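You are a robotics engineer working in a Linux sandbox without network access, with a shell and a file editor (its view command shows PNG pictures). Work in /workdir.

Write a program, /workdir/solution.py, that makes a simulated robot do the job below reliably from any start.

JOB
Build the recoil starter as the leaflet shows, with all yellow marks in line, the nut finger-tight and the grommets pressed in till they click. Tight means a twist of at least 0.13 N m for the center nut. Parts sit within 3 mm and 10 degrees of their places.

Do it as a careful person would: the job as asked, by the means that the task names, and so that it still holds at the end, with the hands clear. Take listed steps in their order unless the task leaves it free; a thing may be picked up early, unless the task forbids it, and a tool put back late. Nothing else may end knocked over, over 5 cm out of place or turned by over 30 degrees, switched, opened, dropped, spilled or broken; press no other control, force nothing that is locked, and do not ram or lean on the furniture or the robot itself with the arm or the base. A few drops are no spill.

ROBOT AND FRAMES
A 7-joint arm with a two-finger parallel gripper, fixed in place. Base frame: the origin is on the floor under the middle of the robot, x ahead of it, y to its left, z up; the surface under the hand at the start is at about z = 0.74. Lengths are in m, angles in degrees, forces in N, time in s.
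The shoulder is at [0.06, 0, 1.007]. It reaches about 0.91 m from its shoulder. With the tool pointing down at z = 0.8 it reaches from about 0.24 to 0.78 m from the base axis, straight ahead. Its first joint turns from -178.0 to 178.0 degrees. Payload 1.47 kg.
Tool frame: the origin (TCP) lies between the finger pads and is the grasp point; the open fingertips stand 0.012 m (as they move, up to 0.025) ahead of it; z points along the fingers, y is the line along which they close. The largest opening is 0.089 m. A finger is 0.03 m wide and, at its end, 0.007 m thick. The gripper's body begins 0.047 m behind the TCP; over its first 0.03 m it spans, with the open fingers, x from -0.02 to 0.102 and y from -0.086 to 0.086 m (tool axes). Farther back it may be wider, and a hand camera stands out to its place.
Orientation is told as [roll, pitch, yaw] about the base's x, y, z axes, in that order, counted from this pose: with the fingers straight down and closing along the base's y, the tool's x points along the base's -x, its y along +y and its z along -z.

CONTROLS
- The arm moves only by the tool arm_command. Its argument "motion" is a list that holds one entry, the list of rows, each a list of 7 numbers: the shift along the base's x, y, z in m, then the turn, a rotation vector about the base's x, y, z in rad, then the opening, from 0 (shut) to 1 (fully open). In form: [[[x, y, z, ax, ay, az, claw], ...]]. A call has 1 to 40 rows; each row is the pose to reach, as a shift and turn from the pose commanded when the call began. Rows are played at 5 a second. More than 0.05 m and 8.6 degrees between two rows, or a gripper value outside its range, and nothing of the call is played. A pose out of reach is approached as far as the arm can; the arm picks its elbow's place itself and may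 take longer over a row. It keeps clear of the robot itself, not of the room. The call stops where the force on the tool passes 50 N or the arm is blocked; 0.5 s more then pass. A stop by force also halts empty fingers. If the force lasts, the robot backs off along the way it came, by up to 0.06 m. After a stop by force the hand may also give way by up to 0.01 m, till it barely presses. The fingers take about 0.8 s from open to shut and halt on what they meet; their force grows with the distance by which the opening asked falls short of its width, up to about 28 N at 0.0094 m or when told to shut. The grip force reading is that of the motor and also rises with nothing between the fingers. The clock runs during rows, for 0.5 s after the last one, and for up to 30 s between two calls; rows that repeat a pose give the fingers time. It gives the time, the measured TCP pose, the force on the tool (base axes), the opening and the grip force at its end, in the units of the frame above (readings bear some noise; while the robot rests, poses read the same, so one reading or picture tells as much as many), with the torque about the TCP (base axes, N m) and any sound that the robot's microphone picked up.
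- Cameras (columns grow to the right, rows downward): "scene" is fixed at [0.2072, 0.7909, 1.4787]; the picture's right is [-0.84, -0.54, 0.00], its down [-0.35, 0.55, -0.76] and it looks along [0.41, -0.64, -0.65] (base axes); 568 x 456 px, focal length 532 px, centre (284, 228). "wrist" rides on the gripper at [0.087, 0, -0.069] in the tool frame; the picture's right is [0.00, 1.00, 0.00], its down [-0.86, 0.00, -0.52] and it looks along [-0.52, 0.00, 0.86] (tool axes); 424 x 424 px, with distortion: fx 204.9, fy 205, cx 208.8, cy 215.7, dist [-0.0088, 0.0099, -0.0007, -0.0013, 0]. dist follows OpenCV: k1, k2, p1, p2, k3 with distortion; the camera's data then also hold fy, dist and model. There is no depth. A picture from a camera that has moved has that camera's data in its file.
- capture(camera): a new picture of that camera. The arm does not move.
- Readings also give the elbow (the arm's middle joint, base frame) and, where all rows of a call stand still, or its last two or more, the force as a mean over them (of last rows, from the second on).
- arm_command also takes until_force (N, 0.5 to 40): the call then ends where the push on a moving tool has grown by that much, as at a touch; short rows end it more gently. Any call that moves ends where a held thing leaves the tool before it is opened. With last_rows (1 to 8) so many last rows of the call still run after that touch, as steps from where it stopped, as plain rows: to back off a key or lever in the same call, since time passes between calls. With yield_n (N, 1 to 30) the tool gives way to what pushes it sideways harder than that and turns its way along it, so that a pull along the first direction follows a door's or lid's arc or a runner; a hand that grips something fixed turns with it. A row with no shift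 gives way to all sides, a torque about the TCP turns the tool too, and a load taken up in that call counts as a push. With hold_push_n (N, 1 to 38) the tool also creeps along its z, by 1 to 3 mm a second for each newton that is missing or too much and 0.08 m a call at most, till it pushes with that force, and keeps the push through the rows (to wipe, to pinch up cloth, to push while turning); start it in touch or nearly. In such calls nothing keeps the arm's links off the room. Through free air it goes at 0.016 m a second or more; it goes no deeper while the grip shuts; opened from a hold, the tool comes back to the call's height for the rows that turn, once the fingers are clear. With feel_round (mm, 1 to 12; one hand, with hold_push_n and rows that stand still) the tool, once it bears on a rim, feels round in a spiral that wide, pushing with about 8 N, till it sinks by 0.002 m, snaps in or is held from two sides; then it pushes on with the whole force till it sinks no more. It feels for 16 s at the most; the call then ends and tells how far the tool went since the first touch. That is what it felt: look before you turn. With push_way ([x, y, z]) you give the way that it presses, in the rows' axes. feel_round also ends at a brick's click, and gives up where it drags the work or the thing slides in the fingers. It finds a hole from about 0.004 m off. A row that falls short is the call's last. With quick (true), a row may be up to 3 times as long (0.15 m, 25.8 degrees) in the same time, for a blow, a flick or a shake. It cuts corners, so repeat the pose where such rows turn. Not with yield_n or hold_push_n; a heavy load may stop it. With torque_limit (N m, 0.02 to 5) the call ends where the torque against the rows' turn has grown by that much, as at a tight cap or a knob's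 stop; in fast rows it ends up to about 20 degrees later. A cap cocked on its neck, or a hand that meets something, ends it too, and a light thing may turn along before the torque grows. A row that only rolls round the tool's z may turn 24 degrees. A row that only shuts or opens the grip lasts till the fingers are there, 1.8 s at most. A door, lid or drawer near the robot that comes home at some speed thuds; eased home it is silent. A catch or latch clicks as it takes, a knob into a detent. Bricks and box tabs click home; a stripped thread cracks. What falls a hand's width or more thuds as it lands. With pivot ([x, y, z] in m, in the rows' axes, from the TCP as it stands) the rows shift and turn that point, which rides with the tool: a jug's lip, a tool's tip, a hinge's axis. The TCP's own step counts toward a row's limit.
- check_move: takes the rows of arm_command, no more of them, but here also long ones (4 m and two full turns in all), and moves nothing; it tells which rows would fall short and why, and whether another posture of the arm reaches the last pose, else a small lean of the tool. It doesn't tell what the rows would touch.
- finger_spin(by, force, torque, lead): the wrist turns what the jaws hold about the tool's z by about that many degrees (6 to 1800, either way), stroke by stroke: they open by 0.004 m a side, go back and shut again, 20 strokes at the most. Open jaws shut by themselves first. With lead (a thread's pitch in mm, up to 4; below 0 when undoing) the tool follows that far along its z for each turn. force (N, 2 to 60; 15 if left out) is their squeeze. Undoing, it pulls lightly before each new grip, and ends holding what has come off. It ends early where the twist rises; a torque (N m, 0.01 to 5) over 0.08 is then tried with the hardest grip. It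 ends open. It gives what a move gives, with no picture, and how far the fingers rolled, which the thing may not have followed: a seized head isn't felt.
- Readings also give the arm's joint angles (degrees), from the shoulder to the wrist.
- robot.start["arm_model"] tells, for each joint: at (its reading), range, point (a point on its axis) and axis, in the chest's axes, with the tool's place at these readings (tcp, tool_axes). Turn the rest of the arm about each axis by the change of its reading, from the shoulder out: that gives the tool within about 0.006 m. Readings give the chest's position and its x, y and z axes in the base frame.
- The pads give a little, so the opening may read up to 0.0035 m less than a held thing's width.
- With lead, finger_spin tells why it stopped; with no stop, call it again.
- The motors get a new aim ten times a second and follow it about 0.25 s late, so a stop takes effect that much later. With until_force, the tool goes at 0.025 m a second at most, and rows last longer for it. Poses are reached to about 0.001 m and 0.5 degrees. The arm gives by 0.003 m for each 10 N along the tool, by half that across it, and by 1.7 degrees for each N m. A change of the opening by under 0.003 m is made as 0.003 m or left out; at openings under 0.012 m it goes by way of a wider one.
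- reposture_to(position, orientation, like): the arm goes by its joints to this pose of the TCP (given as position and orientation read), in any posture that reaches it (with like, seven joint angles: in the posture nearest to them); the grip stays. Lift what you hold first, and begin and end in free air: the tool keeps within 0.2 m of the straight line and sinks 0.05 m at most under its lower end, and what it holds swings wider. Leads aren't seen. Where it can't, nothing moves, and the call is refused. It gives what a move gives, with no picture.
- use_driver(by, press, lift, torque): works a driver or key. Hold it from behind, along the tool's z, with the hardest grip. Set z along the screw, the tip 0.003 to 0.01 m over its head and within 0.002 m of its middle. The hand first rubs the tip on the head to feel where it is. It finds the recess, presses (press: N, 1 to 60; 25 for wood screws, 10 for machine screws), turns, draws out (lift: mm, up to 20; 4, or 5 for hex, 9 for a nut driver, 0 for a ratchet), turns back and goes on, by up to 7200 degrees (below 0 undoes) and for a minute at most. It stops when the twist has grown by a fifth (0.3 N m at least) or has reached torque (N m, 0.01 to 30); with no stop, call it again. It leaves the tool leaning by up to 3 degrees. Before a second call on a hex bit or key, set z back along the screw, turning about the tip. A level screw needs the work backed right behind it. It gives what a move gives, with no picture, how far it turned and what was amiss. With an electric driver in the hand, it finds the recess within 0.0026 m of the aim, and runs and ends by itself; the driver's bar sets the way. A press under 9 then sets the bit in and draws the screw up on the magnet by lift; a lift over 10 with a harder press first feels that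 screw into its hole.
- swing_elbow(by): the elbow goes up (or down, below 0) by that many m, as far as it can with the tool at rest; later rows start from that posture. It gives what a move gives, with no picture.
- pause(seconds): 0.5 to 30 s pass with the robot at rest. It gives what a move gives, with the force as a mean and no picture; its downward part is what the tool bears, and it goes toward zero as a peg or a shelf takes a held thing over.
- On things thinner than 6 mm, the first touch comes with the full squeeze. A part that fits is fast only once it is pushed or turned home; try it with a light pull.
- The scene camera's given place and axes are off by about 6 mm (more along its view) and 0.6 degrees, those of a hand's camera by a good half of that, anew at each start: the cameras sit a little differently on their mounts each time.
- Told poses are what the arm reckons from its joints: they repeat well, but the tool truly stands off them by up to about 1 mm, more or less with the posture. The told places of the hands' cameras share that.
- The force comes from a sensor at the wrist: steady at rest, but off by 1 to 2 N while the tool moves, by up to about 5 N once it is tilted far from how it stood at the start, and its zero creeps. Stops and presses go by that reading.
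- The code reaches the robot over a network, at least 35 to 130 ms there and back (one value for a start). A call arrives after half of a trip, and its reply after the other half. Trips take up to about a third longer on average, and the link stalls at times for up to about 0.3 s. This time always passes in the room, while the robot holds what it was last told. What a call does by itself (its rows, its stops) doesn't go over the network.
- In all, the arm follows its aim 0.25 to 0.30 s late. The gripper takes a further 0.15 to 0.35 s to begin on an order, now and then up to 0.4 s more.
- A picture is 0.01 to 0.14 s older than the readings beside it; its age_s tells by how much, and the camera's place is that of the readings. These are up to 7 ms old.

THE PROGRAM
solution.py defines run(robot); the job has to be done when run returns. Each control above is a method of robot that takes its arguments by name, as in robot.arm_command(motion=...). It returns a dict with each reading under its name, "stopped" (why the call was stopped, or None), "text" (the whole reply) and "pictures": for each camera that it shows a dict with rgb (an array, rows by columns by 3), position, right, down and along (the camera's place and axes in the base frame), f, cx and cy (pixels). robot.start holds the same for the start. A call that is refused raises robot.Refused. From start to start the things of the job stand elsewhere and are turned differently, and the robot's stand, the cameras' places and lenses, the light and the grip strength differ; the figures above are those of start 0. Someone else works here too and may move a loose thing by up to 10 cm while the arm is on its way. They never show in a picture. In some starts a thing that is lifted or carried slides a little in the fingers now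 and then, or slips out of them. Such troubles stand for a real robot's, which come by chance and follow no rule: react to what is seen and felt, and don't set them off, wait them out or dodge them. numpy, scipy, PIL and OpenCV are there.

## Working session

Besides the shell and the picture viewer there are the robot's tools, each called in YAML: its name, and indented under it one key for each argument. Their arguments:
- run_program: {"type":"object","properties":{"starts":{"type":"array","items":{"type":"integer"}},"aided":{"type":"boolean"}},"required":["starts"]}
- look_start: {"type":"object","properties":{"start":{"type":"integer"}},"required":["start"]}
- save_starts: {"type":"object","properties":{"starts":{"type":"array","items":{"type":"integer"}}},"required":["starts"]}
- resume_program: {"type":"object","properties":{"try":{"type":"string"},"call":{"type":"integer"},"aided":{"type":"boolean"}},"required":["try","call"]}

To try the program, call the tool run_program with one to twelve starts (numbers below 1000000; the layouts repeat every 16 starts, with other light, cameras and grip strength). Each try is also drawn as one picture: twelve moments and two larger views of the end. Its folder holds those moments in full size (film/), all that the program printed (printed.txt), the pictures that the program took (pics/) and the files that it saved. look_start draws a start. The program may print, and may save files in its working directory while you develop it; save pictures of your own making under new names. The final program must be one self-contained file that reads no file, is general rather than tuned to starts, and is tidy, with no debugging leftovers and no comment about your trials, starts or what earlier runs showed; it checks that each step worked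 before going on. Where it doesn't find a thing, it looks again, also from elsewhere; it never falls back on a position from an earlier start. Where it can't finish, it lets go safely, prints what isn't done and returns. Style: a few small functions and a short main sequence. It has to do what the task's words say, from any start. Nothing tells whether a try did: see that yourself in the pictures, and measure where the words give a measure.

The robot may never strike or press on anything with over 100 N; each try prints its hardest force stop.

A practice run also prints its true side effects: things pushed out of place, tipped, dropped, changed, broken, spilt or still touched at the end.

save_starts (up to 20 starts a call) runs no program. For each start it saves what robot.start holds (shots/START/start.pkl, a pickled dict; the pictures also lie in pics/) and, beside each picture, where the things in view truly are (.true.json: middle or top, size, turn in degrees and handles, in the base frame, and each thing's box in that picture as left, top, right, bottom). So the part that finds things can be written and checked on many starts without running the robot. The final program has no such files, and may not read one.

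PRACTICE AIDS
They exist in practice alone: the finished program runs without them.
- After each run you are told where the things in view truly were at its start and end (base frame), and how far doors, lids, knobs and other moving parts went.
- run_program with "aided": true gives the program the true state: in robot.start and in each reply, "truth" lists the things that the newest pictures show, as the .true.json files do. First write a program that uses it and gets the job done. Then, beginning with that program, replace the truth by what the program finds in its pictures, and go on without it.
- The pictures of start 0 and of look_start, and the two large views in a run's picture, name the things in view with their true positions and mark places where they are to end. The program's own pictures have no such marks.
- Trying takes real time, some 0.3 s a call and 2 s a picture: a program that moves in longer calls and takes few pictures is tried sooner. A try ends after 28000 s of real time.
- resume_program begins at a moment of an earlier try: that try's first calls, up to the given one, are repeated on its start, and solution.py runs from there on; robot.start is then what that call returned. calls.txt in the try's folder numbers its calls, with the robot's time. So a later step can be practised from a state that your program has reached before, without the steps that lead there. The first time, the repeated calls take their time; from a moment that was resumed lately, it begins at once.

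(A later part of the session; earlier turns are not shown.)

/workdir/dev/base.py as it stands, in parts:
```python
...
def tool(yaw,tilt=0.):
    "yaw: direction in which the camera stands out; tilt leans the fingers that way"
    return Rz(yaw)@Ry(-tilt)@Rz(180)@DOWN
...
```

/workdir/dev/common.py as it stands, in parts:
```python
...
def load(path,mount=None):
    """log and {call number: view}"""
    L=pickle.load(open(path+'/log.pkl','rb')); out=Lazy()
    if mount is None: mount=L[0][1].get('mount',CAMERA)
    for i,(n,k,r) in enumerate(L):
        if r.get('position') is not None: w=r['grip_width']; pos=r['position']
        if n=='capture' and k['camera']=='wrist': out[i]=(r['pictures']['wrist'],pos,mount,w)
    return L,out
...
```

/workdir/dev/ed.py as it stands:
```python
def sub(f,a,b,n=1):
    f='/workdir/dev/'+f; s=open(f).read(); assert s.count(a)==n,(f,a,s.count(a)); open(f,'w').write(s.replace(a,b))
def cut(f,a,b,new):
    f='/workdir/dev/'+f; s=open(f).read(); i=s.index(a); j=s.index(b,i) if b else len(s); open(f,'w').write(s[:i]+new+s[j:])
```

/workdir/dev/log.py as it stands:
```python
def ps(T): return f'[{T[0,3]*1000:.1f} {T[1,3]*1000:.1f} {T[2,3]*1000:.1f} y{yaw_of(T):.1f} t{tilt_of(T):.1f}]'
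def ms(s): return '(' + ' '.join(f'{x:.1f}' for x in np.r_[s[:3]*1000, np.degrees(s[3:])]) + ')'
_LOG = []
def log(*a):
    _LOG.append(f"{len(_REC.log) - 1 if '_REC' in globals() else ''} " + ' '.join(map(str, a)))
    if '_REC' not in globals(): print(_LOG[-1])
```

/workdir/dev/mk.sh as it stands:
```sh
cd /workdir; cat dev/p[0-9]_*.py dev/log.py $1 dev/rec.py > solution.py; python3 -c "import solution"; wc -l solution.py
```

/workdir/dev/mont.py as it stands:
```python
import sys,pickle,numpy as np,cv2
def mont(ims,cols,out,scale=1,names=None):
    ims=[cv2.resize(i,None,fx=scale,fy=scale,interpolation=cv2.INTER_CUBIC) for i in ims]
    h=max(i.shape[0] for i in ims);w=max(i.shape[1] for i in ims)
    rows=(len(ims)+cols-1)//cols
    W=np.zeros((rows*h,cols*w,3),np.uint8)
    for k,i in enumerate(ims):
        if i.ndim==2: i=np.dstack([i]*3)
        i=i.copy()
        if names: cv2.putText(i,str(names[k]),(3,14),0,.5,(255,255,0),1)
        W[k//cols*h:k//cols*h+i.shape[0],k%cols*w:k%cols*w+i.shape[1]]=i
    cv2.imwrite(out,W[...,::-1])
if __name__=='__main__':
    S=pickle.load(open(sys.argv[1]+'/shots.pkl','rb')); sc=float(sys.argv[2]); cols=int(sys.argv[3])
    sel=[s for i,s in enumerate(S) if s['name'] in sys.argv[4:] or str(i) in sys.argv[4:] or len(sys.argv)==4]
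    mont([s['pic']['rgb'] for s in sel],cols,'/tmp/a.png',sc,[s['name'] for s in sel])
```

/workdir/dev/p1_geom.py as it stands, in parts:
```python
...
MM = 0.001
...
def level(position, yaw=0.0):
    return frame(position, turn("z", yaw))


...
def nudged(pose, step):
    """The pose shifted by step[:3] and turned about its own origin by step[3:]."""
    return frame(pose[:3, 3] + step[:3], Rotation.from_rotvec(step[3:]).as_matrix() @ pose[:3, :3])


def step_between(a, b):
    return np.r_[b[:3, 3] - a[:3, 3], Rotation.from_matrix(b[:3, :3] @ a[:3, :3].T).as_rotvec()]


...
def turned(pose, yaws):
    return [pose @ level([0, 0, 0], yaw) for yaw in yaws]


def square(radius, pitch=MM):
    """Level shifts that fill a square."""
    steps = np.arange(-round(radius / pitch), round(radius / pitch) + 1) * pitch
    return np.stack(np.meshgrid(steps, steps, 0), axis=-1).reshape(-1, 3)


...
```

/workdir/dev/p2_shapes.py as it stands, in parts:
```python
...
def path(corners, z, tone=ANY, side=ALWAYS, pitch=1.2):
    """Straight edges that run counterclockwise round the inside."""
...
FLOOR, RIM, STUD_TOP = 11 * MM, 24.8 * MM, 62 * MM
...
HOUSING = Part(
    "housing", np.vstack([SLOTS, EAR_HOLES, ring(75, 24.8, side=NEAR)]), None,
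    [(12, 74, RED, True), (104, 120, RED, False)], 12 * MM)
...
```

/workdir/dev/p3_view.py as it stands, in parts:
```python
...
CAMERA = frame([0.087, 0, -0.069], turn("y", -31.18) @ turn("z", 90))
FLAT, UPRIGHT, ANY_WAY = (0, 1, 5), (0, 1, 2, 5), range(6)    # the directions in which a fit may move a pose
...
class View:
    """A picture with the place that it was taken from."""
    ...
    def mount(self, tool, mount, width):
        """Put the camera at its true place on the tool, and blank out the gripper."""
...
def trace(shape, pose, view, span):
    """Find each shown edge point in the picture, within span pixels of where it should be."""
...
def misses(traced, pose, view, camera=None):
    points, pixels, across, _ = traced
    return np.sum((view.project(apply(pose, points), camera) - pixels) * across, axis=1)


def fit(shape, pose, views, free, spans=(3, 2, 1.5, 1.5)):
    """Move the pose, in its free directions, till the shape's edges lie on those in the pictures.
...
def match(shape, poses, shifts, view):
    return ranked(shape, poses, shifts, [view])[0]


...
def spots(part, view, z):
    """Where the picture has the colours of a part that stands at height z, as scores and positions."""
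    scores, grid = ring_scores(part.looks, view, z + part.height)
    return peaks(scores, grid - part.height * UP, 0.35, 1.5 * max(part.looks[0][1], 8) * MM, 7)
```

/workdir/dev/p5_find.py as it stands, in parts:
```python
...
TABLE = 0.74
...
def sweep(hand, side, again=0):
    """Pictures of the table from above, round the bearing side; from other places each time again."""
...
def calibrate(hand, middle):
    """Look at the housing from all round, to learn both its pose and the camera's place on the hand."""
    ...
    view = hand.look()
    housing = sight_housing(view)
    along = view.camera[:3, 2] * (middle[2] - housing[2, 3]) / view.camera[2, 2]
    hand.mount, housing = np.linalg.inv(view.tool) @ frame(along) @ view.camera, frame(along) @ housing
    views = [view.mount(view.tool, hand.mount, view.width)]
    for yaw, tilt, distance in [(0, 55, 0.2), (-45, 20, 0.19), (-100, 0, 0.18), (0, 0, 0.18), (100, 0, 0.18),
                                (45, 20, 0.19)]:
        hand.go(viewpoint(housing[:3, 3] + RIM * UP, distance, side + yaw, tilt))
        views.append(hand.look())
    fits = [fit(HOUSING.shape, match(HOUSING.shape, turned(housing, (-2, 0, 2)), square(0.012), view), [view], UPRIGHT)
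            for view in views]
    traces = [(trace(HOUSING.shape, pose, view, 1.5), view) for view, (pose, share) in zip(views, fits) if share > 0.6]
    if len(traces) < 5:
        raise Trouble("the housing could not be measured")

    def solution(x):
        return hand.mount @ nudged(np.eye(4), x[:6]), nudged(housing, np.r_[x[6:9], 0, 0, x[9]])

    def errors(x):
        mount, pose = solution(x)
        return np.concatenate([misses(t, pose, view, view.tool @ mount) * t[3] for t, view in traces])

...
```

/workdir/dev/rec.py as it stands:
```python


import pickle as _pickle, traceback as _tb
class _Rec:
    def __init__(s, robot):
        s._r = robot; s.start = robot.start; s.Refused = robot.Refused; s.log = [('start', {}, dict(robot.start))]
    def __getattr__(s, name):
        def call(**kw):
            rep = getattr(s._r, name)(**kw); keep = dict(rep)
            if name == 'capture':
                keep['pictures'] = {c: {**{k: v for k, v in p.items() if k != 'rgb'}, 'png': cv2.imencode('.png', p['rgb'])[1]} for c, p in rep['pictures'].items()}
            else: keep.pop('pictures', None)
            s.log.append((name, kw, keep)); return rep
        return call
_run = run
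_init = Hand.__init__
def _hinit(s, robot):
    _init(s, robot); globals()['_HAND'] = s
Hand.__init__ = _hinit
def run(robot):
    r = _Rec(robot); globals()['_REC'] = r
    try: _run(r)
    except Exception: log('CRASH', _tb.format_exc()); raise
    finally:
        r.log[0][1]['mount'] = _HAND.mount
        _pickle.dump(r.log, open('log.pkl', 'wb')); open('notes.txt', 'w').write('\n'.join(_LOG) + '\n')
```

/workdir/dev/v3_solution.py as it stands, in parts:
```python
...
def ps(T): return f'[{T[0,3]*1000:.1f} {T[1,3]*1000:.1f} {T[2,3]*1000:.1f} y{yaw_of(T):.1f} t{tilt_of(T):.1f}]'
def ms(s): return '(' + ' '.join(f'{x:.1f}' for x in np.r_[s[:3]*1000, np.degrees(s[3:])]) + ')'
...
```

```bash
cd /workdir; grep -h ' cal ' runs/0[12]*/notes.txt | sed -E 's/^[0-9]+ cal //' | awk '{print}' | sort -u | sed -E 's/.*\] \(/(/' | tail -70 | awk '{printf "%s\n", $0}' | sed -E 's/ t0.0\]/]/' | column -c 200; grep ' cal ' runs/022_start116/notes.txt; grep -E "down|felt|press|check" runs/022_start116/notes.txt | tail -22 | cut -c1-90
```

```text
15 cal [0.94, 0.97, 0.95, 0.89, 0.96, 0.91, 0.96] (-6.3 -4.2 6.1 0.2 -0.5 -1.2) [639.7 198.0 750.0 y-178.8 t0.0]
128   check (-0.1 0.6 0.0 0.0 0.0 -1.1) 0.64
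150   down (0.2 0.0 1.4 -0.0 -0.3 -0.1) 0.014 [0.0, 0.4, 0.0] None
156   check (-0.0 -0.3 1.0 0.0 0.0 -2.1) 0.61
178   down (0.2 0.5 1.2 0.1 -0.1 0.0) 0.0221 [-0.4, 0.2, 0.3] None
183   check (-0.2 -0.2 0.1 0.0 0.0 0.3) 0.78
205   down (0.1 0.6 -0.7 -0.0 -0.1 -0.0) 0.0283 [-0.4, 0.0, 0.5] None
210   check (0.6 0.4 -0.8 0.0 0.0 -0.7) 0.69
232   down (0.2 -0.1 3.1 -0.2 -0.1 -0.0) 0.0221 [-0.6, -0.1, 0.5] None
237   check (0.0 0.4 -0.7 0.0 0.0 -0.2) 0.78
259   down (0.1 0.6 7.6 0.1 0.1 0.1) 0.0168 [-0.5, 0.3, 0.5] None
286   down (-0.0 -0.0 7.7 0.3 0.0 0.0) 0.0185 [-0.6, 0.0, 0.9] None
287   felt (-2.1 3.0 1.2 -0.2 -0.2 -0.1) 0.0185 None  it sank and bears again, or is held 
288   press (-1.7 2.4 -0.7 -0.1 -0.0 -0.1) 0.0185 snap [-1.0, -0.9, 3.2] stopped in row 21
293   check (-1.8 2.1 -0.0 0.0 0.0 0.1) 0.94
315   down (0.4 -0.6 6.6 0.1 0.0 -0.0) 0.0188 [-1.0, -0.6, 1.0] None
316   felt (-0.1 -0.8 1.2 -0.1 -0.3 -0.0) 0.0188 None  it sank and bears again, or is held
317   press (0.9 -0.8 -1.9 0.0 -0.2 -0.0) 0.0185 snap [-0.5, -0.5, 3.1] stopped in row 28:
322   check (-0.5 -1.6 -0.8 0.0 0.0 0.0) 0.94
346   down (-0.3 0.3 7.7 0.2 -0.1 0.0) 0.0188 [-0.3, -0.1, 1.2] None
347   felt (1.8 1.2 1.6 0.7 -0.8 -0.1) 0.0188 None  it sank and bears again, or is held fr
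348   press (2.3 1.7 -1.4 0.5 -0.8 -0.1) 0.0188 snap [-1.0, -0.1, 3.6] stopped in row 23: 
353   check (2.0 1.2 -0.3 0.0 0.0 0.1) 0.92bash: column: command not found
```

```bash
cd /workdir; cat > dev/t_cal.py <<'E'
import sys; sys.path.insert(0,'/workdir/dev')
from common import *
def solve(views,housing,mount):
    fits=[fit(HOUSING.shape, match(HOUSING.shape, turned(housing, (-2, 0, 2)), square(0.008), view), [view], UPRIGHT) for view in views]
    traces=[(trace(HOUSING.shape,p,v,1.5),v) for v,(p,s) in zip(views,fits) if s>0.5]
    def one(traces):
        sol=lambda x:(mount@nudged(np.eye(4),x[:6]),nudged(housing,np.r_[x[6:9],0,0,x[9]]))
        def err(x):
            m,p=sol(x); return np.concatenate([misses(t,p,v,v.tool@m)*t[3] for t,v in traces])
        r=least_squares(err,np.zeros(10),loss='cauchy',f_scale=.4,x_scale=MM); m,p=sol(r.x)
        return f"{ms(step_between(CAMERA,m))} {ps(p)} rms {np.sqrt(np.mean(r.fun**2)):.2f}"
    print('  ',[round(s,2) for _,s in fits]); print('   7 ',one(traces[:7])); print('   all',one(traces))
for run in sys.argv[1:]:
    L,V=load('runs/'+run); ks=sorted(V); print(run)
    solve([V[k] for k in ks[:10]],level([.64,.2,.751],180),L[0][1]['mount'])
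E
timeout 550 python3 dev/t_cal.py 022_start11{3,4,5,6,7,8,9} 022_start120 020_start10{4,7} 020_start110; grep -h ' cal ' runs/0{08,09,10,11,17,18,19}*/notes.txt | sed -E 's/.* y([-0-9.]+) t.*/\1/' | sort -u | tr '\n' ' '
```

```text
022_start113
   [0.87, 0.93, 0.95, 0.91, 0.95, 0.89, 0.92, 0.61, 0.75, 0.74]
   7  (-0.1 1.0 -0.3 -0.2 0.3 0.2) [640.1 199.9 751.3 y-180.0 t0.0] rms 0.34
   all (-0.2 1.1 -0.2 -0.2 0.3 0.2) [640.1 199.9 751.4 y180.0 t0.0] rms 0.39
022_start114
   [1.0, 0.97, 0.97, 0.97, 0.97, 0.98, 0.97, 0.86, 1.0, 0.85]
   7  (-0.7 0.7 -3.3 -0.8 0.0 -0.3) [640.0 199.3 751.0 y-179.8 t0.0] rms 0.32
   all (-0.3 1.7 -2.5 -0.7 -0.2 0.0) [640.0 199.3 751.1 y179.9 t0.0] rms 0.37
022_start115
   [0.99, 0.99, 0.98, 0.95, 0.98, 0.97, 0.97, 0.87, 0.99, 0.88]
   7  (0.5 -2.3 0.4 -0.2 -0.4 -0.4) [640.1 199.2 751.1 y-179.9 t0.0] rms 0.32
   all (0.3 -2.0 0.3 -0.2 -0.3 -0.2) [640.1 199.2 751.2 y179.9 t0.0] rms 0.33
022_start116
   [0.95, 0.93, 0.95, 0.95, 0.96, 0.9, 0.95, 0.7, 0.9, 0.71]
   7  (-6.2 -4.1 6.2 0.2 -0.5 -1.2) [639.7 198.0 749.9 y-178.8 t0.0] rms 0.39
   all (-6.8 -2.9 5.7 -0.1 -0.3 0.2) [639.7 198.2 750.2 y179.8 t0.0] rms 0.47
022_start117
   [0.98, 0.98, 0.99, 0.93, 0.97, 0.96, 0.97, 0.87, 0.98, 0.87]
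   7  (-0.1 -2.8 0.7 0.4 -0.0 -0.6) [640.1 199.9 750.6 y-179.6 t0.0] rms 0.32
   all (-0.3 -2.6 0.8 0.3 0.0 -0.2) [640.2 200.0 750.8 y180.0 t0.0] rms 0.35
022_start118
   [0.99, 0.97, 0.96, 0.96, 0.98, 0.97, 0.97, 0.85, 0.96, 0.86]
   7  (6.2 -1.6 -6.7 0.1 -0.3 -0.3) [640.6 199.1 751.0 y180.0 t0.0] rms 0.30
   all (6.2 -1.3 -6.5 0.1 -0.3 -0.2) [640.6 199.2 751.1 y179.9 t0.0] rms 0.33
022_start119
   [0.99, 0.97, 0.98, 0.96, 0.95, 0.95, 0.96, 0.86, 0.98, 0.87]
   7  (3.5 0.6 0.9 0.0 -0.1 -0.2) [640.0 199.9 751.1 y-179.8 t0.0] rms 0.32
   all (3.6 0.8 1.1 -0.0 -0.1 -0.0) [640.0 199.9 751.1 y180.0 t0.0] rms 0.33
022_start120
   [0.78, 0.79, 0.83, 0.86, 0.85, 0.82, 0.82, 0.57, 0.64, 0.63]
   7  (-1.4 -1.5 -1.7 -0.3 -0.1 -0.1) [640.2 199.5 751.2 y179.8 t0.0] rms 0.42
   all (-1.4 -1.6 -1.5 -0.3 -0.2 -0.1) [640.3 199.5 751.2 y179.9 t0.0] rms 0.47
020_start104
   [0.98, 0.98, 0.97, 0.96, 0.96, 0.97, 0.96, 0.89, 0.98, 0.86]
   7  (0.7 0.9 -7.4 0.3 -0.2 -0.4) [639.8 199.4 751.3 y-179.3 t0.0] rms 0.33
   all (0.7 1.4 -7.2 0.1 -0.2 0.3) [639.8 199.5 751.4 y179.9 t0.0] rms 0.35
020_start107
   [0.99, 0.96, 0.96, 0.94, 0.89, 0.83, 0.97, 0.89, 1.0, 0.88]
   7  (1.7 1.0 -3.2 -0.6 0.0 -0.4) [639.7 200.1 751.0 y-179.7 t0.0] rms 0.35
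   all (1.6 2.0 -2.9 -0.5 0.0 -0.0) [639.7 200.2 751.1 y-180.0 t0.0] rms 0.36
020_start110
   [0.98, 0.99, 0.99, 0.95, 0.97, 0.95, 0.97, 0.86, 1.0, 0.84]
   7  (-5.9 0.8 7.0 0.1 -0.4 -0.9) [640.2 198.4 750.7 y-179.3 t0.0] rms 0.32
   all (-6.4 1.5 6.8 -0.1 -0.3 -0.1) [640.1 198.5 750.9 y179.9 t0.0] rms 0.38
-0.5 -178.8 -179.1 -179.3 -179.4 -179.5 -179.6 -179.7 -179.8 -179.9 -180.0 179.0 179.1 179.2 179.3 179.4 179.5 179.7 179.8 179.9 180.0 
```

```bash
cd /workdir; cat > /tmp/e3.py <<'E'
import sys; sys.path.insert(0,'/workdir/dev')
from ed import *
sub('p5_find.py', """        views.append(hand.look())
    fits = [fit(HOUSING.shape, match(HOUSING.shape, turned(housing, (-2, 0, 2)), square(0.012), view), [view], UPRIGHT)
            for view in views]
    traces = [(trace(HOUSING.shape, pose, view, 1.5), view) for view, (pose, share) in zip(views, fits) if share > 0.6]
""", """        views.append(hand.look())
    views += sweep(hand, side)    # pictures from aside tell a turn of the housing from one of the camera
    guesses = [match(HOUSING.shape, turned(housing, (-2, 0, 2)), square(0.014), view) for view in views]
    fits = [fit(HOUSING.shape, guess, [view], UPRIGHT) for guess, view in zip(guesses, views)]
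    traces = [(trace(HOUSING.shape, pose, view, 1.5), view) for view, (pose, share) in zip(views, fits) if share > 0.5]
""")
E
python3 /tmp/e3.py; cat > dev/t_cal2.py <<'E'
import sys; sys.path.insert(0,'/workdir/dev')
from common import *
class Fake:
    def __init__(s,V): s.V=V; s.ks=sorted(V); s.mount=CAMERA
    def go(s,*a,**k): pass
    travel=go
    def look(s):
        v=s.V[s.ks.pop(0)]; return v.mount(v.tool,s.mount,v.width)
for run in sys.argv[1:]:
    L,V=load(run); print(run[5:],end='')
    sc=View(L[0][2]['pictures']['scene'])
    mid=max(spots(HOUSING,sc,TABLE+FLOOR),key=lambda s:s[0])[1]
    calibrate(Fake(V),mid)
E
timeout 570 python3 dev/t_cal2.py runs/022_* runs/020_* runs/021_* runs/019_*
```

```text
022_start113 cal [0.89, 0.92, 0.95, 0.92, 0.94, 0.87, 0.91, 0.68, 0.7, 0.77, 0.0] (-0.2 1.1 -0.2 -0.2 0.3 0.2) [640.1 199.9 751.4 y180.0 t0.0]
022_start114 cal [0.99, 0.96, 0.98, 0.9, 0.93, 0.89, 0.96, 0.81, 0.99, 0.86, 0.0] (-0.3 1.7 -2.5 -0.7 -0.2 0.0) [640.0 199.3 751.1 y179.9 t0.0]
022_start115 cal [0.99, 0.98, 0.97, 0.87, 0.95, 0.93, 0.97, 0.86, 0.99, 0.87, 0.0] (0.2 -2.0 0.2 -0.2 -0.3 -0.2) [640.1 199.2 751.2 y179.9 t0.0]
022_start116 cal [0.94, 0.97, 0.95, 0.89, 0.96, 0.91, 0.96, 0.8, 0.9, 0.79, 0.0] (-6.9 -2.9 5.7 -0.1 -0.3 0.2) [639.7 198.2 750.2 y179.8 t0.0]
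022_start117 cal [0.98, 0.98, 0.98, 0.9, 0.96, 0.95, 0.97, 0.88, 0.98, 0.86, 0.0] (-0.4 -2.6 0.7 0.3 0.0 -0.2) [640.2 200.0 750.8 y180.0 t0.0]
022_start118 cal [0.99, 0.98, 0.97, 0.94, 0.98, 0.97, 0.98, 0.86, 0.97, 0.86, 0.0] (6.2 -1.3 -6.6 0.1 -0.3 -0.2) [640.6 199.2 751.1 y179.9 t0.0]
022_start119 cal [0.99, 0.97, 0.98, 0.96, 0.95, 0.96, 0.96, 0.87, 0.97, 0.87, 0.0] (3.6 0.8 1.1 -0.0 -0.1 -0.0) [640.0 199.9 751.1 y180.0 t0.0]
022_start120 cal [0.78, 0.8, 0.85, 0.85, 0.84, 0.83, 0.81, 0.58, 0.65, 0.61, 0.0] (-1.4 -1.6 -1.6 -0.3 -0.1 -0.1) [640.3 199.5 751.2 y179.9 t0.0]
020_start103 cal [0.98, 0.96, 0.99, 0.93, 0.95, 0.93, 0.96, 0.88, 0.99, 0.88, 0.0] (-0.8 -1.3 -0.8 -0.1 -0.3 0.0) [640.1 200.1 751.1 y180.0 t0.0]
020_start104 cal [0.98, 0.98, 0.97, 0.95, 0.96, 0.98, 0.96, 0.89, 0.98, 0.86, 0.0] (0.7 1.4 -7.2 0.1 -0.2 0.3) [639.7 199.5 751.4 y179.9 t0.0]
020_start105 cal [0.99, 0.97, 0.98, 0.95, 0.96, 0.97, 0.97, 0.85, 0.98, 0.88, 0.0] (-1.5 -1.3 0.7 -0.0 -0.2 0.0) [640.2 199.5 750.7 y179.9 t0.0]
020_start106 cal [0.98, 0.97, 0.97, 0.93, 0.97, 0.95, 0.97, 0.83, 0.92, 0.83, 0.0] (1.1 -0.5 -9.6 0.2 0.1 0.2) [639.9 199.9 751.2 y180.0 t0.0]
020_start107 cal [0.99, 0.95, 0.95, 0.9, 0.89, 0.89, 0.94, 0.88, 0.99, 0.88, 0.0] (1.6 2.0 -3.0 -0.5 0.0 0.0) [639.7 200.2 751.1 y-180.0 t0.0]
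020_start108 cal [0.95, 0.95, 0.94, 0.91, 0.95, 0.94, 0.93, 0.74, 0.92, 0.78, 0.0] (1.4 0.4 -2.2 -0.0 -0.5 -0.1) [640.2 199.7 751.3 y179.9 t0.0]
020_start109 cal [0.99, 0.95, 0.98, 0.89, 0.9, 0.91, 0.95, 0.87, 0.99, 0.86, 0.0] (0.6 -1.5 -3.9 0.0 -0.5 -0.1) [639.8 200.1 751.3 y180.0 t0.0]
020_start110 cal [0.99, 1.0, 0.99, 0.88, 0.97, 0.95, 0.98, 0.89, 1.0, 0.85, 0.0] (-6.4 1.5 6.7 -0.1 -0.3 -0.1) [640.1 198.5 750.9 y179.9 t0.0]
021_start111 cal [0.99, 0.98, 0.97, 0.92, 0.96, 0.97, 0.98, 0.85, 0.99, 0.88, 0.0] (-0.9 -3.3 -2.6 0.2 0.3 -0.3) [639.9 200.2 751.2 y-180.0 t0.0]
021_start112 cal [0.96, 0.93, 0.96, 0.93, 0.95, 0.94, 0.94, 0.72, 0.89, 0.79, 0.0] (-3.2 3.9 4.1 0.0 -0.1 -0.5) [640.1 199.9 751.3 y180.0 t0.0]
021_start97 cal [0.97, 0.97, 0.97, 0.92, 0.98, 0.97, 0.97, 0.75, 0.92, 0.76, 0.0] (1.9 0.2 -1.4 0.2 0.3 0.3) [639.9 199.6 750.7 y180.0 t0.0]
021_start98 cal [0.94, 0.96, 0.96, 0.92, 0.97, 0.97, 0.94, 0.77, 0.94, 0.76, 0.0] (-0.7 1.1 -0.7 0.2 -0.2 0.3) [640.6 199.8 751.7 y180.0 t0.0]
019_start100 cal [0.99, 0.97, 0.98, 0.91, 0.96, 0.93, 0.99, 0.89, 0.99, 0.88, 0.0] (7.5 0.8 -3.3 -0.2 -0.3 -0.2) [639.9 200.4 750.7 y-180.0 t0.0]
019_start102 cal [0.98, 0.97, 0.96, 0.94, 0.98, 0.97, 0.96, 0.8, 0.95, 0.84, 0.0] (-0.1 2.2 0.2 -0.2 0.2 -0.1) [640.2 199.2 751.0 y179.9 t0.0]
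019_start96 cal [0.98, 0.98, 0.97, 0.93, 0.96, 0.96, 0.95, 0.86, 0.95, 0.85, 0.0] (3.0 -0.6 1.9 0.3 -0.4 -0.3) [640.6 199.8 750.8 y179.9 t0.0]
019_start97 cal [0.96, 0.97, 0.96, 0.93, 0.98, 0.97, 0.96, 0.81, 0.95, 0.78, 0.0] (2.0 0.2 -1.4 0.2 0.3 0.3) [639.9 199.6 750.9 y180.0 t0.0]
019_start98 cal [0.95, 0.93, 0.95, 0.92, 0.96, 0.97, 0.95, 0.75, 0.92, 0.78, 0.0] (-0.8 1.1 -0.6 0.2 -0.2 0.3) [640.7 199.8 751.5 y180.0 t0.0]
019_start99 cal [0.99, 0.96, 0.95, 0.88, 0.95, 0.94, 0.95, 0.86, 0.95, 0.85, 0.0] (1.4 1.2 -0.5 -0.1 -0.4 0.3) [640.4 200.2 751.2 y-180.0 t0.0]
```

```bash
cd /workdir; sh dev/mk.sh
```

```text
1323 solution.py
```

run_program:
  starts: [116,121,122,123,124,125,126,127]
  aided: false

```text
start 116: the program ran to its end; ended at 723 s after 357 calls; force stops 0; side effects: none; picture: runs/023_start116/film.png
truly, at the start (base frame, m): spring cassette middle [0.744, 0.033, 0.75], turned -90.0 degrees; rope pulley middle [0.687, 0.413, 0.752], turned -95.0 degrees; starter pawl middle [0.659, 0.06, 0.745], turned -111.0 degrees; starter pawl middle [0.664, -0.03, 0.745], turned -108.0 degrees; starter pawl middle [0.617, -0.088, 0.745], turned -98.0 degrees; friction spring middle [0.555, 0.5, 0.752], turned -90.0 degrees; pawl retainer middle [0.743, -0.125, 0.745], turned -90.0 degrees; copper washer middle [0.555, 0.445, 0.757], turned -90.0 degrees; center nut middle [0.56, 0.404, 0.754], turned -91.0 degrees; mounting grommet middle [0.535, 0.005, 0.755], turned -90.0 degrees; mounting grommet middle [0.535, -0.045, 0.755], turned -90.0 degrees; mounting grommet middle [0.535, -0.095, 0.755], turned -90.0 degrees
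truly, at the end (base frame, m): rope pulley middle [0.64, 0.2, 0.775], turned -90.0 degrees; starter pawl middle [0.652, 0.243, 0.782], turned 60.0 degrees; starter pawl middle [0.597, 0.189, 0.782], turned 180.0 degrees; starter pawl middle [0.672, 0.167, 0.782], turned -59.0 degrees; pawl retainer middle [0.641, 0.2, 0.795], turned -62.0 degrees; copper washer middle [0.64, 0.2, 0.801], turned -61.0 degrees; center nut middle [0.64, 0.2, 0.808], turned 153.0 degrees; mounting grommet middle [0.732, 0.2, 0.777], turned -88.0 degrees; mounting grommet middle [0.594, 0.279, 0.777], turned -54.0 degrees; mounting grommet middle [0.594, 0.12, 0.777], turned -65.0 degrees; leaflet middle [0.932, 0.171, 0.873], turned -99.0 degrees
The recoil starter is built.

start 121: the program ran to its end; ended at 724 s after 359 calls; force stops 0; side effects: none; picture: runs/023_start121/film.png
truly, at the start (base frame, m): spring cassette middle [0.731, -0.004, 0.75], turned -104.0 degrees; rope pulley middle [0.73, 0.436, 0.752], turned -122.0 degrees; starter pawl middle [0.504, 0.107, 0.745], turned -65.0 degrees; starter pawl middle [0.617, -0.059, 0.745], turned -92.0 degrees; starter pawl middle [0.648, -0.139, 0.745], turned -110.0 degrees; friction spring middle [0.555, 0.5, 0.752], turned -90.0 degrees; pawl retainer middle [0.792, -0.124, 0.745], turned -105.0 degrees; copper washer middle [0.554, 0.448, 0.757], turned -88.0 degrees; center nut middle [0.557, 0.408, 0.754], turned -88.0 degrees; mounting grommet middle [0.535, 0.005, 0.755], turned -90.0 degrees; mounting grommet middle [0.535, -0.045, 0.755], turned -90.0 degrees; mounting grommet middle [0.535, -0.095, 0.755], turned -90.0 degrees
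truly, at the end (base frame, m): rope pulley middle [0.641, 0.2, 0.775], turned -90.0 degrees; starter pawl middle [0.654, 0.243, 0.782], turned 60.0 degrees; starter pawl middle [0.598, 0.189, 0.782], turned -179.0 degrees; starter pawl middle [0.672, 0.168, 0.782], turned -59.0 degrees; pawl retainer middle [0.641, 0.2, 0.795], turned -87.0 degrees; copper washer middle [0.64, 0.2, 0.801], turned -59.0 degrees; center nut middle [0.64, 0.2, 0.808], turned 153.0 degrees; mounting grommet middle [0.732, 0.2, 0.777], turned -86.0 degrees; mounting grommet middle [0.594, 0.12, 0.777], turned -69.0 degrees; mounting grommet middle [0.594, 0.279, 0.777], turned -49.0 degrees; leaflet middle [0.974, 0.213, 0.873], turned -86.0 degrees
The recoil starter is built.

start 122: the program ran to its end; ended at 728 s after 358 calls; force stops 0; side effects: none; picture: runs/023_start122/film.png
truly, at the start (base frame, m): spring cassette middle [0.72, 0.022, 0.75], turned -87.0 degrees; rope pulley middle [0.787, 0.414, 0.752], turned -113.0 degrees; starter pawl middle [0.618, 0.06, 0.745], turned -93.0 degrees; starter pawl middle [0.621, -0.007, 0.745], turned -110.0 degrees; starter pawl middle [0.608, -0.14, 0.745], turned -92.0 degrees; friction spring middle [0.555, 0.5, 0.752], turned -90.0 degrees; pawl retainer middle [0.74, -0.092, 0.745], turned -93.0 degrees; copper washer middle [0.557, 0.445, 0.757], turned -90.0 degrees; center nut middle [0.552, 0.404, 0.754], turned -95.0 degrees; mounting grommet middle [0.535, 0.005, 0.755], turned -90.0 degrees; mounting grommet middle [0.535, -0.045, 0.755], turned -90.0 degrees; mounting grommet middle [0.535, -0.095, 0.755], turned -90.0 degrees
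truly, at the end (base frame, m): rope pulley middle [0.64, 0.199, 0.775], turned -90.0 degrees; starter pawl middle [0.672, 0.167, 0.782], turned -60.0 degrees; starter pawl middle [0.596, 0.188, 0.782], turned -180.0 degrees; starter pawl middle [0.652, 0.243, 0.782], turned 61.0 degrees; pawl retainer middle [0.641, 0.199, 0.795], turned 5.0 degrees; copper washer middle [0.64, 0.2, 0.801], turned -59.0 degrees; center nut middle [0.64, 0.2, 0.808], turned 151.0 degrees; mounting grommet middle [0.594, 0.279, 0.777], turned -75.0 degrees; mounting grommet middle [0.594, 0.12, 0.777], turned -68.0 degrees; mounting grommet middle [0.732, 0.2, 0.777], turned -60.0 degrees; leaflet middle [0.913, 0.094, 0.873], turned -87.0 degrees
The recoil starter is built.

start 123: the program ran to its end; ended at 746 s after 360 calls; force stops 0; side effects: none; picture: runs/023_start123/film.png
truly, at the start (base frame, m): spring cassette middle [0.714, 0.032, 0.75], turned -89.0 degrees; rope pulley middle [0.679, 0.415, 0.752], turned -97.0 degrees; starter pawl middle [0.59, 0.05, 0.745], turned -107.0 degrees; starter pawl middle [0.618, -0.021, 0.745], turned -70.0 degrees; starter pawl middle [0.603, -0.098, 0.745], turned -63.0 degrees; friction spring middle [0.555, 0.5, 0.752], turned -90.0 degrees; pawl retainer middle [0.718, -0.075, 0.745], turned -74.0 degrees; copper washer middle [0.555, 0.445, 0.757], turned -90.0 degrees; center nut middle [0.555, 0.39, 0.754], turned -90.0 degrees; mounting grommet middle [0.535, 0.005, 0.755], turned -90.0 degrees; mounting grommet middle [0.535, -0.045, 0.755], turned -90.0 degrees; mounting grommet middle [0.535, -0.095, 0.755], turned -90.0 degrees
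truly, at the end (base frame, m): rope pulley middle [0.64, 0.2, 0.775], turned -90.0 degrees; starter pawl middle [0.652, 0.244, 0.782], turned 61.0 degrees; starter pawl middle [0.671, 0.168, 0.782], turned -59.0 degrees; starter pawl middle [0.596, 0.189, 0.782], turned -180.0 degrees; pawl retainer middle [0.64, 0.2, 0.795], turned 19.0 degrees; copper washer middle [0.64, 0.2, 0.801], turned -57.0 degrees; center nut middle [0.64, 0.2, 0.808], turned 153.0 degrees; mounting grommet middle [0.732, 0.2, 0.777], turned -85.0 degrees; mounting grommet middle [0.594, 0.28, 0.777], turned -54.0 degrees; mounting grommet middle [0.594, 0.12, 0.777], turned -65.0 degrees; leaflet middle [0.917, 0.107, 0.873], turned -82.0 degrees
The recoil starter is built.

start 124: the program ran to its end; ended at 730 s after 357 calls; force stops 0; side effects: none; picture: runs/023_start124/film.png
truly, at the start (base frame, m): spring cassette middle [0.738, -0.004, 0.75], turned -107.0 degrees; rope pulley middle [0.768, 0.408, 0.752], turned -78.0 degrees; starter pawl middle [0.658, 0.024, 0.745], turned -111.0 degrees; starter pawl middle [0.643, -0.03, 0.745], turned -94.0 degrees; starter pawl middle [0.647, -0.141, 0.745], turned -75.0 degrees; friction spring middle [0.555, 0.5, 0.752], turned -90.0 degrees; pawl retainer middle [0.734, -0.13, 0.745], turned -101.0 degrees; copper washer middle [0.555, 0.445, 0.757], turned -90.0 degrees; center nut middle [0.556, 0.406, 0.754], turned -86.0 degrees; mounting grommet middle [0.535, 0.005, 0.755], turned -90.0 degrees; mounting grommet middle [0.535, -0.045, 0.755], turned -90.0 degrees; mounting grommet middle [0.535, -0.095, 0.755], turned -90.0 degrees
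truly, at the end (base frame, m): rope pulley middle [0.64, 0.2, 0.775], turned -91.0 degrees; starter pawl middle [0.596, 0.19, 0.782], turned 179.0 degrees; starter pawl middle [0.671, 0.167, 0.782], turned -63.0 degrees; starter pawl middle [0.653, 0.243, 0.782], turned 57.0 degrees; pawl retainer middle [0.641, 0.199, 0.795], turned -21.0 degrees; copper washer middle [0.64, 0.2, 0.801], turned -57.0 degrees; center nut middle [0.64, 0.2, 0.808], turned 154.0 degrees; mounting grommet middle [0.594, 0.279, 0.777], turned -77.0 degrees; mounting grommet middle [0.732, 0.2, 0.777], turned -68.0 degrees; mounting grommet middle [0.594, 0.12, 0.777], turned -65.0 degrees; leaflet middle [0.938, 0.082, 0.873], turned -79.0 degrees
The recoil starter is built.

start 125: the program ran to its end; ended at 841 s after 388 calls; force stops 0; side effects: none; picture: runs/023_start125/film.png
truly, at the start (base frame, m): spring cassette middle [0.717, 0.013, 0.75], turned -57.0 degrees; rope pulley middle [0.703, 0.439, 0.752], turned -73.0 degrees; starter pawl middle [0.594, 0.061, 0.745], turned -89.0 degrees; starter pawl middle [0.631, -0.029, 0.745], turned -117.0 degrees; starter pawl middle [0.595, -0.143, 0.745], turned -74.0 degrees; friction spring middle [0.555, 0.5, 0.752], turned -90.0 degrees; pawl retainer middle [0.725, -0.099, 0.745], turned -78.0 degrees; copper washer middle [0.559, 0.443, 0.757], turned -94.0 degrees; center nut middle [0.555, 0.39, 0.754], turned -90.0 degrees; mounting grommet middle [0.535, 0.005, 0.755], turned -90.0 degrees; mounting grommet middle [0.535, -0.045, 0.755], turned -90.0 degrees; mounting grommet middle [0.535, -0.095, 0.755], turned -90.0 degrees
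truly, at the end (base frame, m): rope pulley middle [0.64, 0.2, 0.775], turned -90.0 degrees; starter pawl middle [0.651, 0.244, 0.782], turned 61.0 degrees; starter pawl middle [0.596, 0.189, 0.782], turned -179.0 degrees; starter pawl middle [0.671, 0.168, 0.782], turned -60.0 degrees; pawl retainer middle [0.641, 0.2, 0.795], turned -19.0 degrees; copper washer middle [0.64, 0.2, 0.801], turned -53.0 degrees; center nut middle [0.64, 0.2, 0.808], turned -86.0 degrees; mounting grommet middle [0.594, 0.12, 0.777], turned -90.0 degrees; mounting grommet middle [0.732, 0.2, 0.777], turned -68.0 degrees; mounting grommet middle [0.594, 0.279, 0.777], turned -50.0 degrees; leaflet middle [0.909, 0.101, 0.873], turned -88.0 degrees
pawl retainer: the pawl retainer is not where it was seen
The recoil starter is built.

start 126: the program ran to its end; ended at 1001 s after 463 calls; force stops 0; side effects: none; picture: runs/023_start126/film.png
truly, at the start (base frame, m): spring cassette middle [0.721, 0.026, 0.75], turned -82.0 degrees; rope pulley middle [0.707, 0.409, 0.752], turned -64.0 degrees; starter pawl middle [0.611, -0.008, 0.745], turned -70.0 degrees; starter pawl middle [0.563, 0.064, 0.745], turned -105.0 degrees; starter pawl middle [0.595, -0.116, 0.745], turned -108.0 degrees; friction spring middle [0.555, 0.5, 0.752], turned -90.0 degrees; pawl retainer middle [0.727, -0.091, 0.745], turned -127.0 degrees; copper washer middle [0.553, 0.447, 0.757], turned -97.0 degrees; center nut middle [0.555, 0.39, 0.754], turned -90.0 degrees; mounting grommet middle [0.535, 0.005, 0.755], turned -90.0 degrees; mounting grommet middle [0.535, -0.045, 0.755], turned -90.0 degrees; mounting grommet middle [0.535, -0.095, 0.755], turned -90.0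 degrees
truly, at the end (base frame, m): rope pulley middle [0.641, 0.2, 0.775], turned -91.0 degrees; starter pawl middle [0.597, 0.189, 0.782], turned -178.0 degrees; starter pawl middle [0.672, 0.167, 0.782], turned -60.0 degrees; starter pawl middle [0.654, 0.243, 0.782], turned 60.0 degrees; pawl retainer middle [0.64, 0.199, 0.795], turned -86.0 degrees; copper washer middle [0.641, 0.2, 0.801], turned -72.0 degrees; center nut middle [0.64, 0.2, 0.808], turned -87.0 degrees; mounting grommet middle [0.594, 0.279, 0.777], turned -76.0 degrees; mounting grommet middle [0.732, 0.2, 0.777], turned -65.0 degrees; mounting grommet middle [0.594, 0.12, 0.777], turned -65.0 degrees; leaflet middle [0.952, 0.274, 0.873], turned -83.0 degrees
spring cassette: the spring cassette is not where it was seen
starter pawl: the starter pawl lies upside down
mounting grommet: the arm stopped in row 4: the held thing left the tool; the commanded pose is now the measured one
The recoil starter is built.

start 127: the program ran to its end; ended at 957 s after 442 calls; force stops 0; side effects: none; picture: runs/023_start127/film.png
truly, at the start (base frame, m): spring cassette middle [0.712, 0.003, 0.75], turned -79.0 degrees; rope pulley middle [0.698, 0.415, 0.752], turned -112.0 degrees; starter pawl middle [0.524, 0.068, 0.745], turned -96.0 degrees; starter pawl middle [0.639, 0.032, 0.745], turned -110.0 degrees; starter pawl middle [0.655, -0.055, 0.745], turned -85.0 degrees; friction spring middle [0.555, 0.5, 0.752], turned -90.0 degrees; pawl retainer middle [0.717, -0.139, 0.745], turned -87.0 degrees; copper washer middle [0.557, 0.458, 0.753], turned -94.0 degrees; center nut middle [0.555, 0.39, 0.754], turned -90.0 degrees; mounting grommet middle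 [0.535, 0.005, 0.755], turned -90.0 degrees; mounting grommet middle [0.535, -0.045, 0.755], turned -90.0 degrees; mounting grommet middle [0.535, -0.095, 0.755], turned -90.0 degrees
truly, at the end (base frame, m): rope pulley middle [0.641, 0.2, 0.775], turned -90.0 degrees; starter pawl middle [0.653, 0.243, 0.782], turned 60.0 degrees; starter pawl middle [0.672, 0.168, 0.782], turned -59.0 degrees; starter pawl middle [0.597, 0.189, 0.782], turned -180.0 degrees; pawl retainer middle [0.641, 0.2, 0.795], turned -58.0 degrees; copper washer middle [0.64, 0.201, 0.801], turned 169.0 degrees; center nut middle [0.64, 0.2, 0.808], turned -89.0 degrees; mounting grommet middle [0.594, 0.12, 0.777], turned -91.0 degrees; mounting grommet middle [0.594, 0.28, 0.777], turned -53.0 degrees; mounting grommet middle [0.732, 0.2, 0.777], turned -60.0 degrees; leaflet middle [0.934, 0.197, 0.873], turned -86.0 degrees
spring cassette: the arm stopped in row 7: the held thing left the tool; the commanded pose is now the measured one
starter pawl: the starter pawl is not where it was seen
copper washer: the copper washer is not in its seat
The recoil starter is built.
```

```bash
cd /workdir; for s in 125 126 127; do echo "#### $s"; grep -v sides runs/023_start$s/notes.txt | grep -B5 -A11 -E "^[0-9]+ !! the" | cut -c1-170; done
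```

```text
#### 125
183   down (0.4 -0.2 1.1 0.1 -0.1 0.0) 0.0221 [-1.0, -0.4, 0.8] None
188   check (0.4 -0.4 0.2 0.0 0.0 0.2) 0.92
196 == pawl retainer 315.9 [-10, -7, -20, 143, -10, 9, 7]
198   seen pawl retainer [(0.82, '[724.6 -98.3 738.7 y0.0 t0.0]')]
201   tri [724.5 -96.5 747.8 y0.7 t0.0] 0.21 lean [724.6 -98.1 738.6 y0.7 t2.1] 0.43
203 !! the pawl retainer is not where it was seen [724.6 -98.9 828.2 y-88.5 t179.9] 0.0384 None
203 == pawl retainer 330.2 [10, 53, -30, 67, 26, 66, 68]
211   changes [(0.94, [710, -25, 745]), (0.9, [722, -97, 745]), (0.68, [678, -67, 799]), (0.5, [675, -121, 805]), (0.47, [753, -55, 745])]
219   stray [724.6 -65.6 755.8 y-119.1 t55.4] 0.11
227   stray [711.4 -25.5 740.7 y-146.3 t0.8] 0.88
230   tri [711.3 -25.4 740.6 y-144.9 t0.0] 0.76 lean [711.2 -25.5 740.6 y-144.4 t0.6] 0.79
233   grip [711.3 -25.4 768.5 y-42.2 t180.0] w 0.0275 of 0.0290 (-0.7 0.3 -0.1 -0.1 -0.4 0.3)
237   hand 0.0275 (0.0 0.0 0.3 0.0 0.0 0.0) 0.67
239   down (0.6 -0.0 -0.8 -0.1 -0.2 0.0) 0.0275 [-0.9, -0.3, 0.4] None
244   check (0.7 -0.1 -0.4 0.0 0.0 0.6) 0.71
252 == copper washer 458.3 [30, -12, -62, 141, -35, 12, 26]
254   seen copper washer [(1.0, '[559.3 442.8 747.3 y-0.0 t0.0]')]
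#### 126
23 cal [0.83, 0.83, 0.9, 0.82, 0.84, 0.82, 0.85, 0.55, 0.68, 0.65, 0.0] (-0.8 3.2 1.1 -0.1 -0.7 -0.4) [640.7 198.6 751.0 y179.8 t0.0]
34 == spring cassette 54.0 [-12, -7, -18, 143, -8, 9, 6]
36   seen spring cassette [(0.79, '[726.8 25.6 739.1 y-172.0 t0.0]')]
39   tri [726.7 25.9 716.6 y-173.0 t0.0] 0.25 lean [726.1 25.8 716.7 y-172.9 t3.9] 0.25
41 !! the spring cassette is not where it was seen [727.3 25.8 824.4 y7.8 t179.9] 0.0627 None
41 == spring cassette 67.9 [4, 48, -2, 70, 2, 62, -6]
49   changes [(0.96, [806, 43, 745]), (0.89, [726, 25, 745]), (0.64, [765, 37, 745]), (0.41, [782, 76, 775]), (0.41, [693, 49, 793])]
57   stray [745.8 15.8 816.8 y45.6 t56.6] 0.07
65   stray [806.3 44.4 739.9 y-168.0 t0.3] 0.79
68   tri [806.3 44.2 739.4 y-168.3 t0.0] 0.89 lean [806.3 44.2 739.4 y-168.3 t0.2] 0.9
71   grip [812.4 45.5 766.2 y11.7 t168.0] w 0.056 of 0.0560 (-0.2 -0.1 -0.4 0.2 0.0 -0.1)
75   hand 0.056 (0.0 0.0 0.2 0.0 0.0 0.0) 0.74
77   down (0.8 0.3 -0.1 -0.1 -0.1 -0.1) 0.056 [-0.2, -0.2, 0.5] None
82   check (0.5 0.4 -0.5 0.0 0.0 -8.3) 0.71
90 == rope pulley 175.6 [6, -7, -37, 143, -17, 10, 13]
92   seen rope pulley [(0.82, '[707.6 407.3 739.8 y-153.8 t0.0]')]
--
176 == starter pawl 328.4 [-18, -6, -11, 143, -5, 9, 4]
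178   seen starter pawl []
180   seen starter pawl [(0.78, '[585.5 -111.6 739.2 y-18.7 t0.0]')]
183   tri [585.5 -112.5 740.8 y-19.9 t0.0] 0.4 lean [585.9 -113.5 740.4 y-17.4 t10.6] 0.48
183   mirror 0.32 0.33
185 !! the starter pawl lies upside down [585.3 -111.8 830.0 y-18.9 t179.9] 0.024 None
185 == starter pawl 345.8 [-12, 22, 0, 111, 0, 46, 7]
187   pulley (0.4 -0.8 0.3 0.0 0.0 -0.7)
195   changes []
203   stray [585.0 -112.8 740.1 y-18.8 t1.6] 0.57
206   tri [585.1 -112.7 740.2 y-18.8 t0.0] 0.61 lean [585.2 -113.2 740.2 y-18.6 t3.3] 0.62
206   mirror 0.49 0.43
209   grip [585.1 -112.7 769.9 y-18.8 t180.0] w 0.0141 of 0.0146 (-0.1 -0.1 -0.5 -0.2 -0.0 -0.1)
214   hand 0.0141 (0.0 0.0 -0.0 0.0 0.0 0.2) 0.75
216   down (-0.4 0.5 1.7 -0.0 -0.1 0.1) 0.0141 [0.1, 0.0, -0.2] None
221   pulley (0.8 -0.2 0.3 0.0 0.0 -0.9)
221   check (-0.4 -0.5 -0.4 0.0 0.0 -0.3) 0.73
--
377 == mounting grommet 844.2 [-11, -7, -20, 143, -8, 9, 7]
379   seen mounting grommet [(0.62, '[535.1 -45.9 740.7 y0.0 t0.0]'), (0.53, '[535.3 5.8 740.3 y0.0 t0.0]')]
382   tri [534.7 -46.1 745.6 y0.3 t0.0] 0.75 lean [535.0 -45.9 745.7 y0.5 t1.0] 0.74
385   grip [534.7 -46.1 780.8 y-5.6 t180.0] w 0.0179 of 0.0190 (-0.0 -0.6 -0.1 -0.1 0.1 0.3)
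388 !! lost [540.9 -41.7 863.3 y-4.9 t179.8] 0.0061 None
391 !! the arm stopped in row 4: the held thing left the tool; the commanded pose is now the measured one [540.7 -41.7 893.3 y-4.9 t179.8] 0.0269 None
391 == mounting grommet 866.9 [12, 8, -18, 121, 3, 52, -2]
399   changes [(0.12, [593, 250, 775])]
407   stray [534.5 -46.7 745.1 y3.4 t0.7] 0.51
415   stray [592.0 249.3 774.1 y79.2 t120.3] 0.25
418   tri [534.4 -46.6 745.2 y3.7 t0.0] 0.71 lean [535.1 -46.3 745.4 y4.0 t2.5] 0.82
421   grip [534.4 -46.6 780.4 y-5.6 t180.0] w 0.0184 of 0.0190 (-0.3 -0.2 0.6 0.1 0.1 0.0)
425   hand 0.0184 (0.0 0.0 1.1 0.0 0.0 0.0) 0.55
427   down (-0.1 -0.3 5.9 0.1 -0.0 0.0) 0.0184 [-0.8, -0.2, -0.1] None
428   felt (-1.6 -0.2 1.0 0.2 -1.1 0.2) 0.0189 None  it sank and bears again, or is held from t
429   press (-0.8 0.1 -1.6 0.3 -1.4 0.1) 0.0189 snap [-0.1, 0.4, 1.8] stopped in row 27: the force on the tool changed b
434   check (-0.3 -0.1 -0.8 0.0 0.0 0.1) 0.7
#### 127
34 == spring cassette 53.2 [-12, -7, -18, 143, -8, 9, 6]
36   seen spring cassette [(0.9, '[718.3 5.2 739.9 y-168.3 t0.0]')]
39   tri [718.4 5.0 740.1 y-168.7 t0.0] 0.93 lean [718.3 4.9 740.0 y-168.7 t0.6] 0.94
42   grip [718.4 5.0 764.3 y11.3 t180.0] w 0.056 of 0.0560 (0.4 0.5 -0.1 -0.1 0.1 -0.1)
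45 !! lost [698.4 78.0 852.5 y7.2 t179.7] 0.044 None
48 !! the arm stopped in row 7: the held thing left the tool; the commanded pose is now the measured one [698.2 77.8 882.8 y7.2 t179.7] 0.064 None
48 == spring cassette 77.2 [8, 38, -1, 77, 1, 65, -1]
56   changes [(0.69, [705, 38, 745]), (0.58, [717, -1, 745]), (0.37, [677, 8, 763]), (0.33, [669, 58, 805]), (0.28, [746, 29, 745])]
64   stray [707.2 33.8 739.9 y-166.1 t0.4] 0.89
67   tri [707.1 33.6 740.3 y-165.1 t0.0] 0.96 lean [707.0 33.6 740.2 y-165.0 t0.5] 0.96
70   grip [707.1 33.6 764.5 y14.9 t180.0] w 0.056 of 0.0560 (0.6 -0.7 0.1 -0.1 -0.0 -0.1)
74   hand 0.056 (0.0 0.0 0.2 0.0 -0.0 -1.4) 0.8
76   down (0.7 0.1 -0.4 0.1 0.1 0.2) 0.056 [-0.3, -0.2, 0.4] None
81   check (0.8 0.1 -0.1 0.0 0.0 7.7) 0.79
89 == rope pulley 163.8 [-11, -6, -19, 143, -9, 9, 6]
91   seen rope pulley [(0.92, '[697.4 415.6 739.9 y158.0 t0.0]')]
94   tri [697.4 415.3 740.4 y157.7 t0.0] 0.97 lean [697.4 415.3 740.4 y157.7 t0.0] 0.97
--
165   pulley (0.5 0.3 -0.3 0.0 0.0 -0.3)
165   check (-0.5 0.5 0.9 0.0 0.0 0.8) 0.82
173 == starter pawl 300.2 [-8, -7, -22, 143, -11, 9, 8]
175   seen starter pawl [(0.96, '[513.4 69.7 738.1 y-5.5 t0.0]'), (0.42, '[609.5 219.6 755.5 y-89.6 t0.0]'), (0.54, '[671.3 168.8 766.9 y31.1 t0.0]')]
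178   tri [513.5 69.7 737.5 y-5.5 t0.0] 0.5 lean [513.7 70.1 737.3 y-5.8 t2.4] 0.5
180 !! the starter pawl is not where it was seen [513.1 69.9 829.5 y-5.4 t179.9] 0.024 None
180 == starter pawl 313.6 [18, 10, -9, 130, 3, 41, 12]
182   pulley (0.4 0.0 -0.3 0.0 0.0 -0.1)
190   changes [(0.63, [525, 65, 745]), (0.59, [488, 134, 745]), (0.37, [512, 146, 805]), (0.31, [537, 89, 799]), (0.26, [537, 41, 781])]
201   stray [537.2 45.9 738.3 y-179.2 t51.0] 0.17
212   stray [479.3 126.8 740.6 y68.2 t1.0] 0.77
215   tri [479.3 126.7 740.5 y68.4 t0.0] 0.91 lean [479.6 126.9 740.5 y68.5 t1.9] 0.91
215   mirror 0.83 0.69
218   grip [479.3 126.7 770.2 y68.4 t180.0] w 0.014 of 0.0146 (-0.0 0.2 -0.4 0.2 0.0 0.1)
222   hand 0.014 (0.0 0.0 -0.1 0.0 -0.0 -0.8) 0.92
224   down (-0.4 -0.2 1.9 -0.3 -0.1 0.1) 0.014 [-0.8, -0.1, -0.2] None
229   pulley (0.2 0.2 -0.3 0.0 0.0 0.2)
--
299   tri [557.5 458.7 752.6 y-21.4 t26.9] 0.88 lean [557.6 458.6 752.6 y-29.0 t28.6] 0.9
302   grip [555.8 468.5 774.3 y99.8 t180.0] w 0.0212 of 0.0220 (0.2 0.1 -0.3 -0.0 0.1 -0.0)
306   hand 0.0212 (0.0 0.0 -0.3 0.0 0.0 0.0) 0.78
308   down (0.5 0.1 5.0 -0.1 -0.3 -0.0) 0.0212 [-0.2, -0.1, -0.3] None
313   check (-0.4 0.5 3.6 0.0 0.0 -0.1) 0.7
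313 !! the copper washer is not in its seat [603.4 187.4 871.2 y19.0 t149.3] 0.0888 None
313 == copper washer 586.1 [37, 15, -16, 130, 21, 6, -17]
321   changes [(0.77, [641, 200, 799]), (0.59, [557, 458, 751]), (0.28, [644, 220, 775]), (0.28, [541, 443, 799]), (0.28, [677, 164, 745])]
329   stray [639.9 200.1 800.3 y-0.4 t0.4] 0.93
337 == center nut 630.0 [-3, -7, -27, 143, -11, 9, 8]
339   seen center nut [(0.62, '[554.3 390.9 745.5 y1.0 t0.0]')]
342   tri [554.3 390.4 747.9 y0.6 t0.0] 0.9 lean [554.3 390.3 747.9 y0.6 t0.5] 0.9
345   grip [554.3 390.4 776.1 y0.6 t180.0] w 0.0172 of 0.0170 (0.2 -0.1 -0.6 0.1 0.1 0.0)
349   hand 0.0172 (0.0 0.0 0.4 -0.0 0.0 -0.7) 0.97
351   down (-0.8 -0.2 7.6 -0.1 0.1 0.0) 0.0172 [-0.5, -0.2, 0.3] None
352   spin 2.8 1080.0 None None
353   spin -1.2 900.0 None None
```

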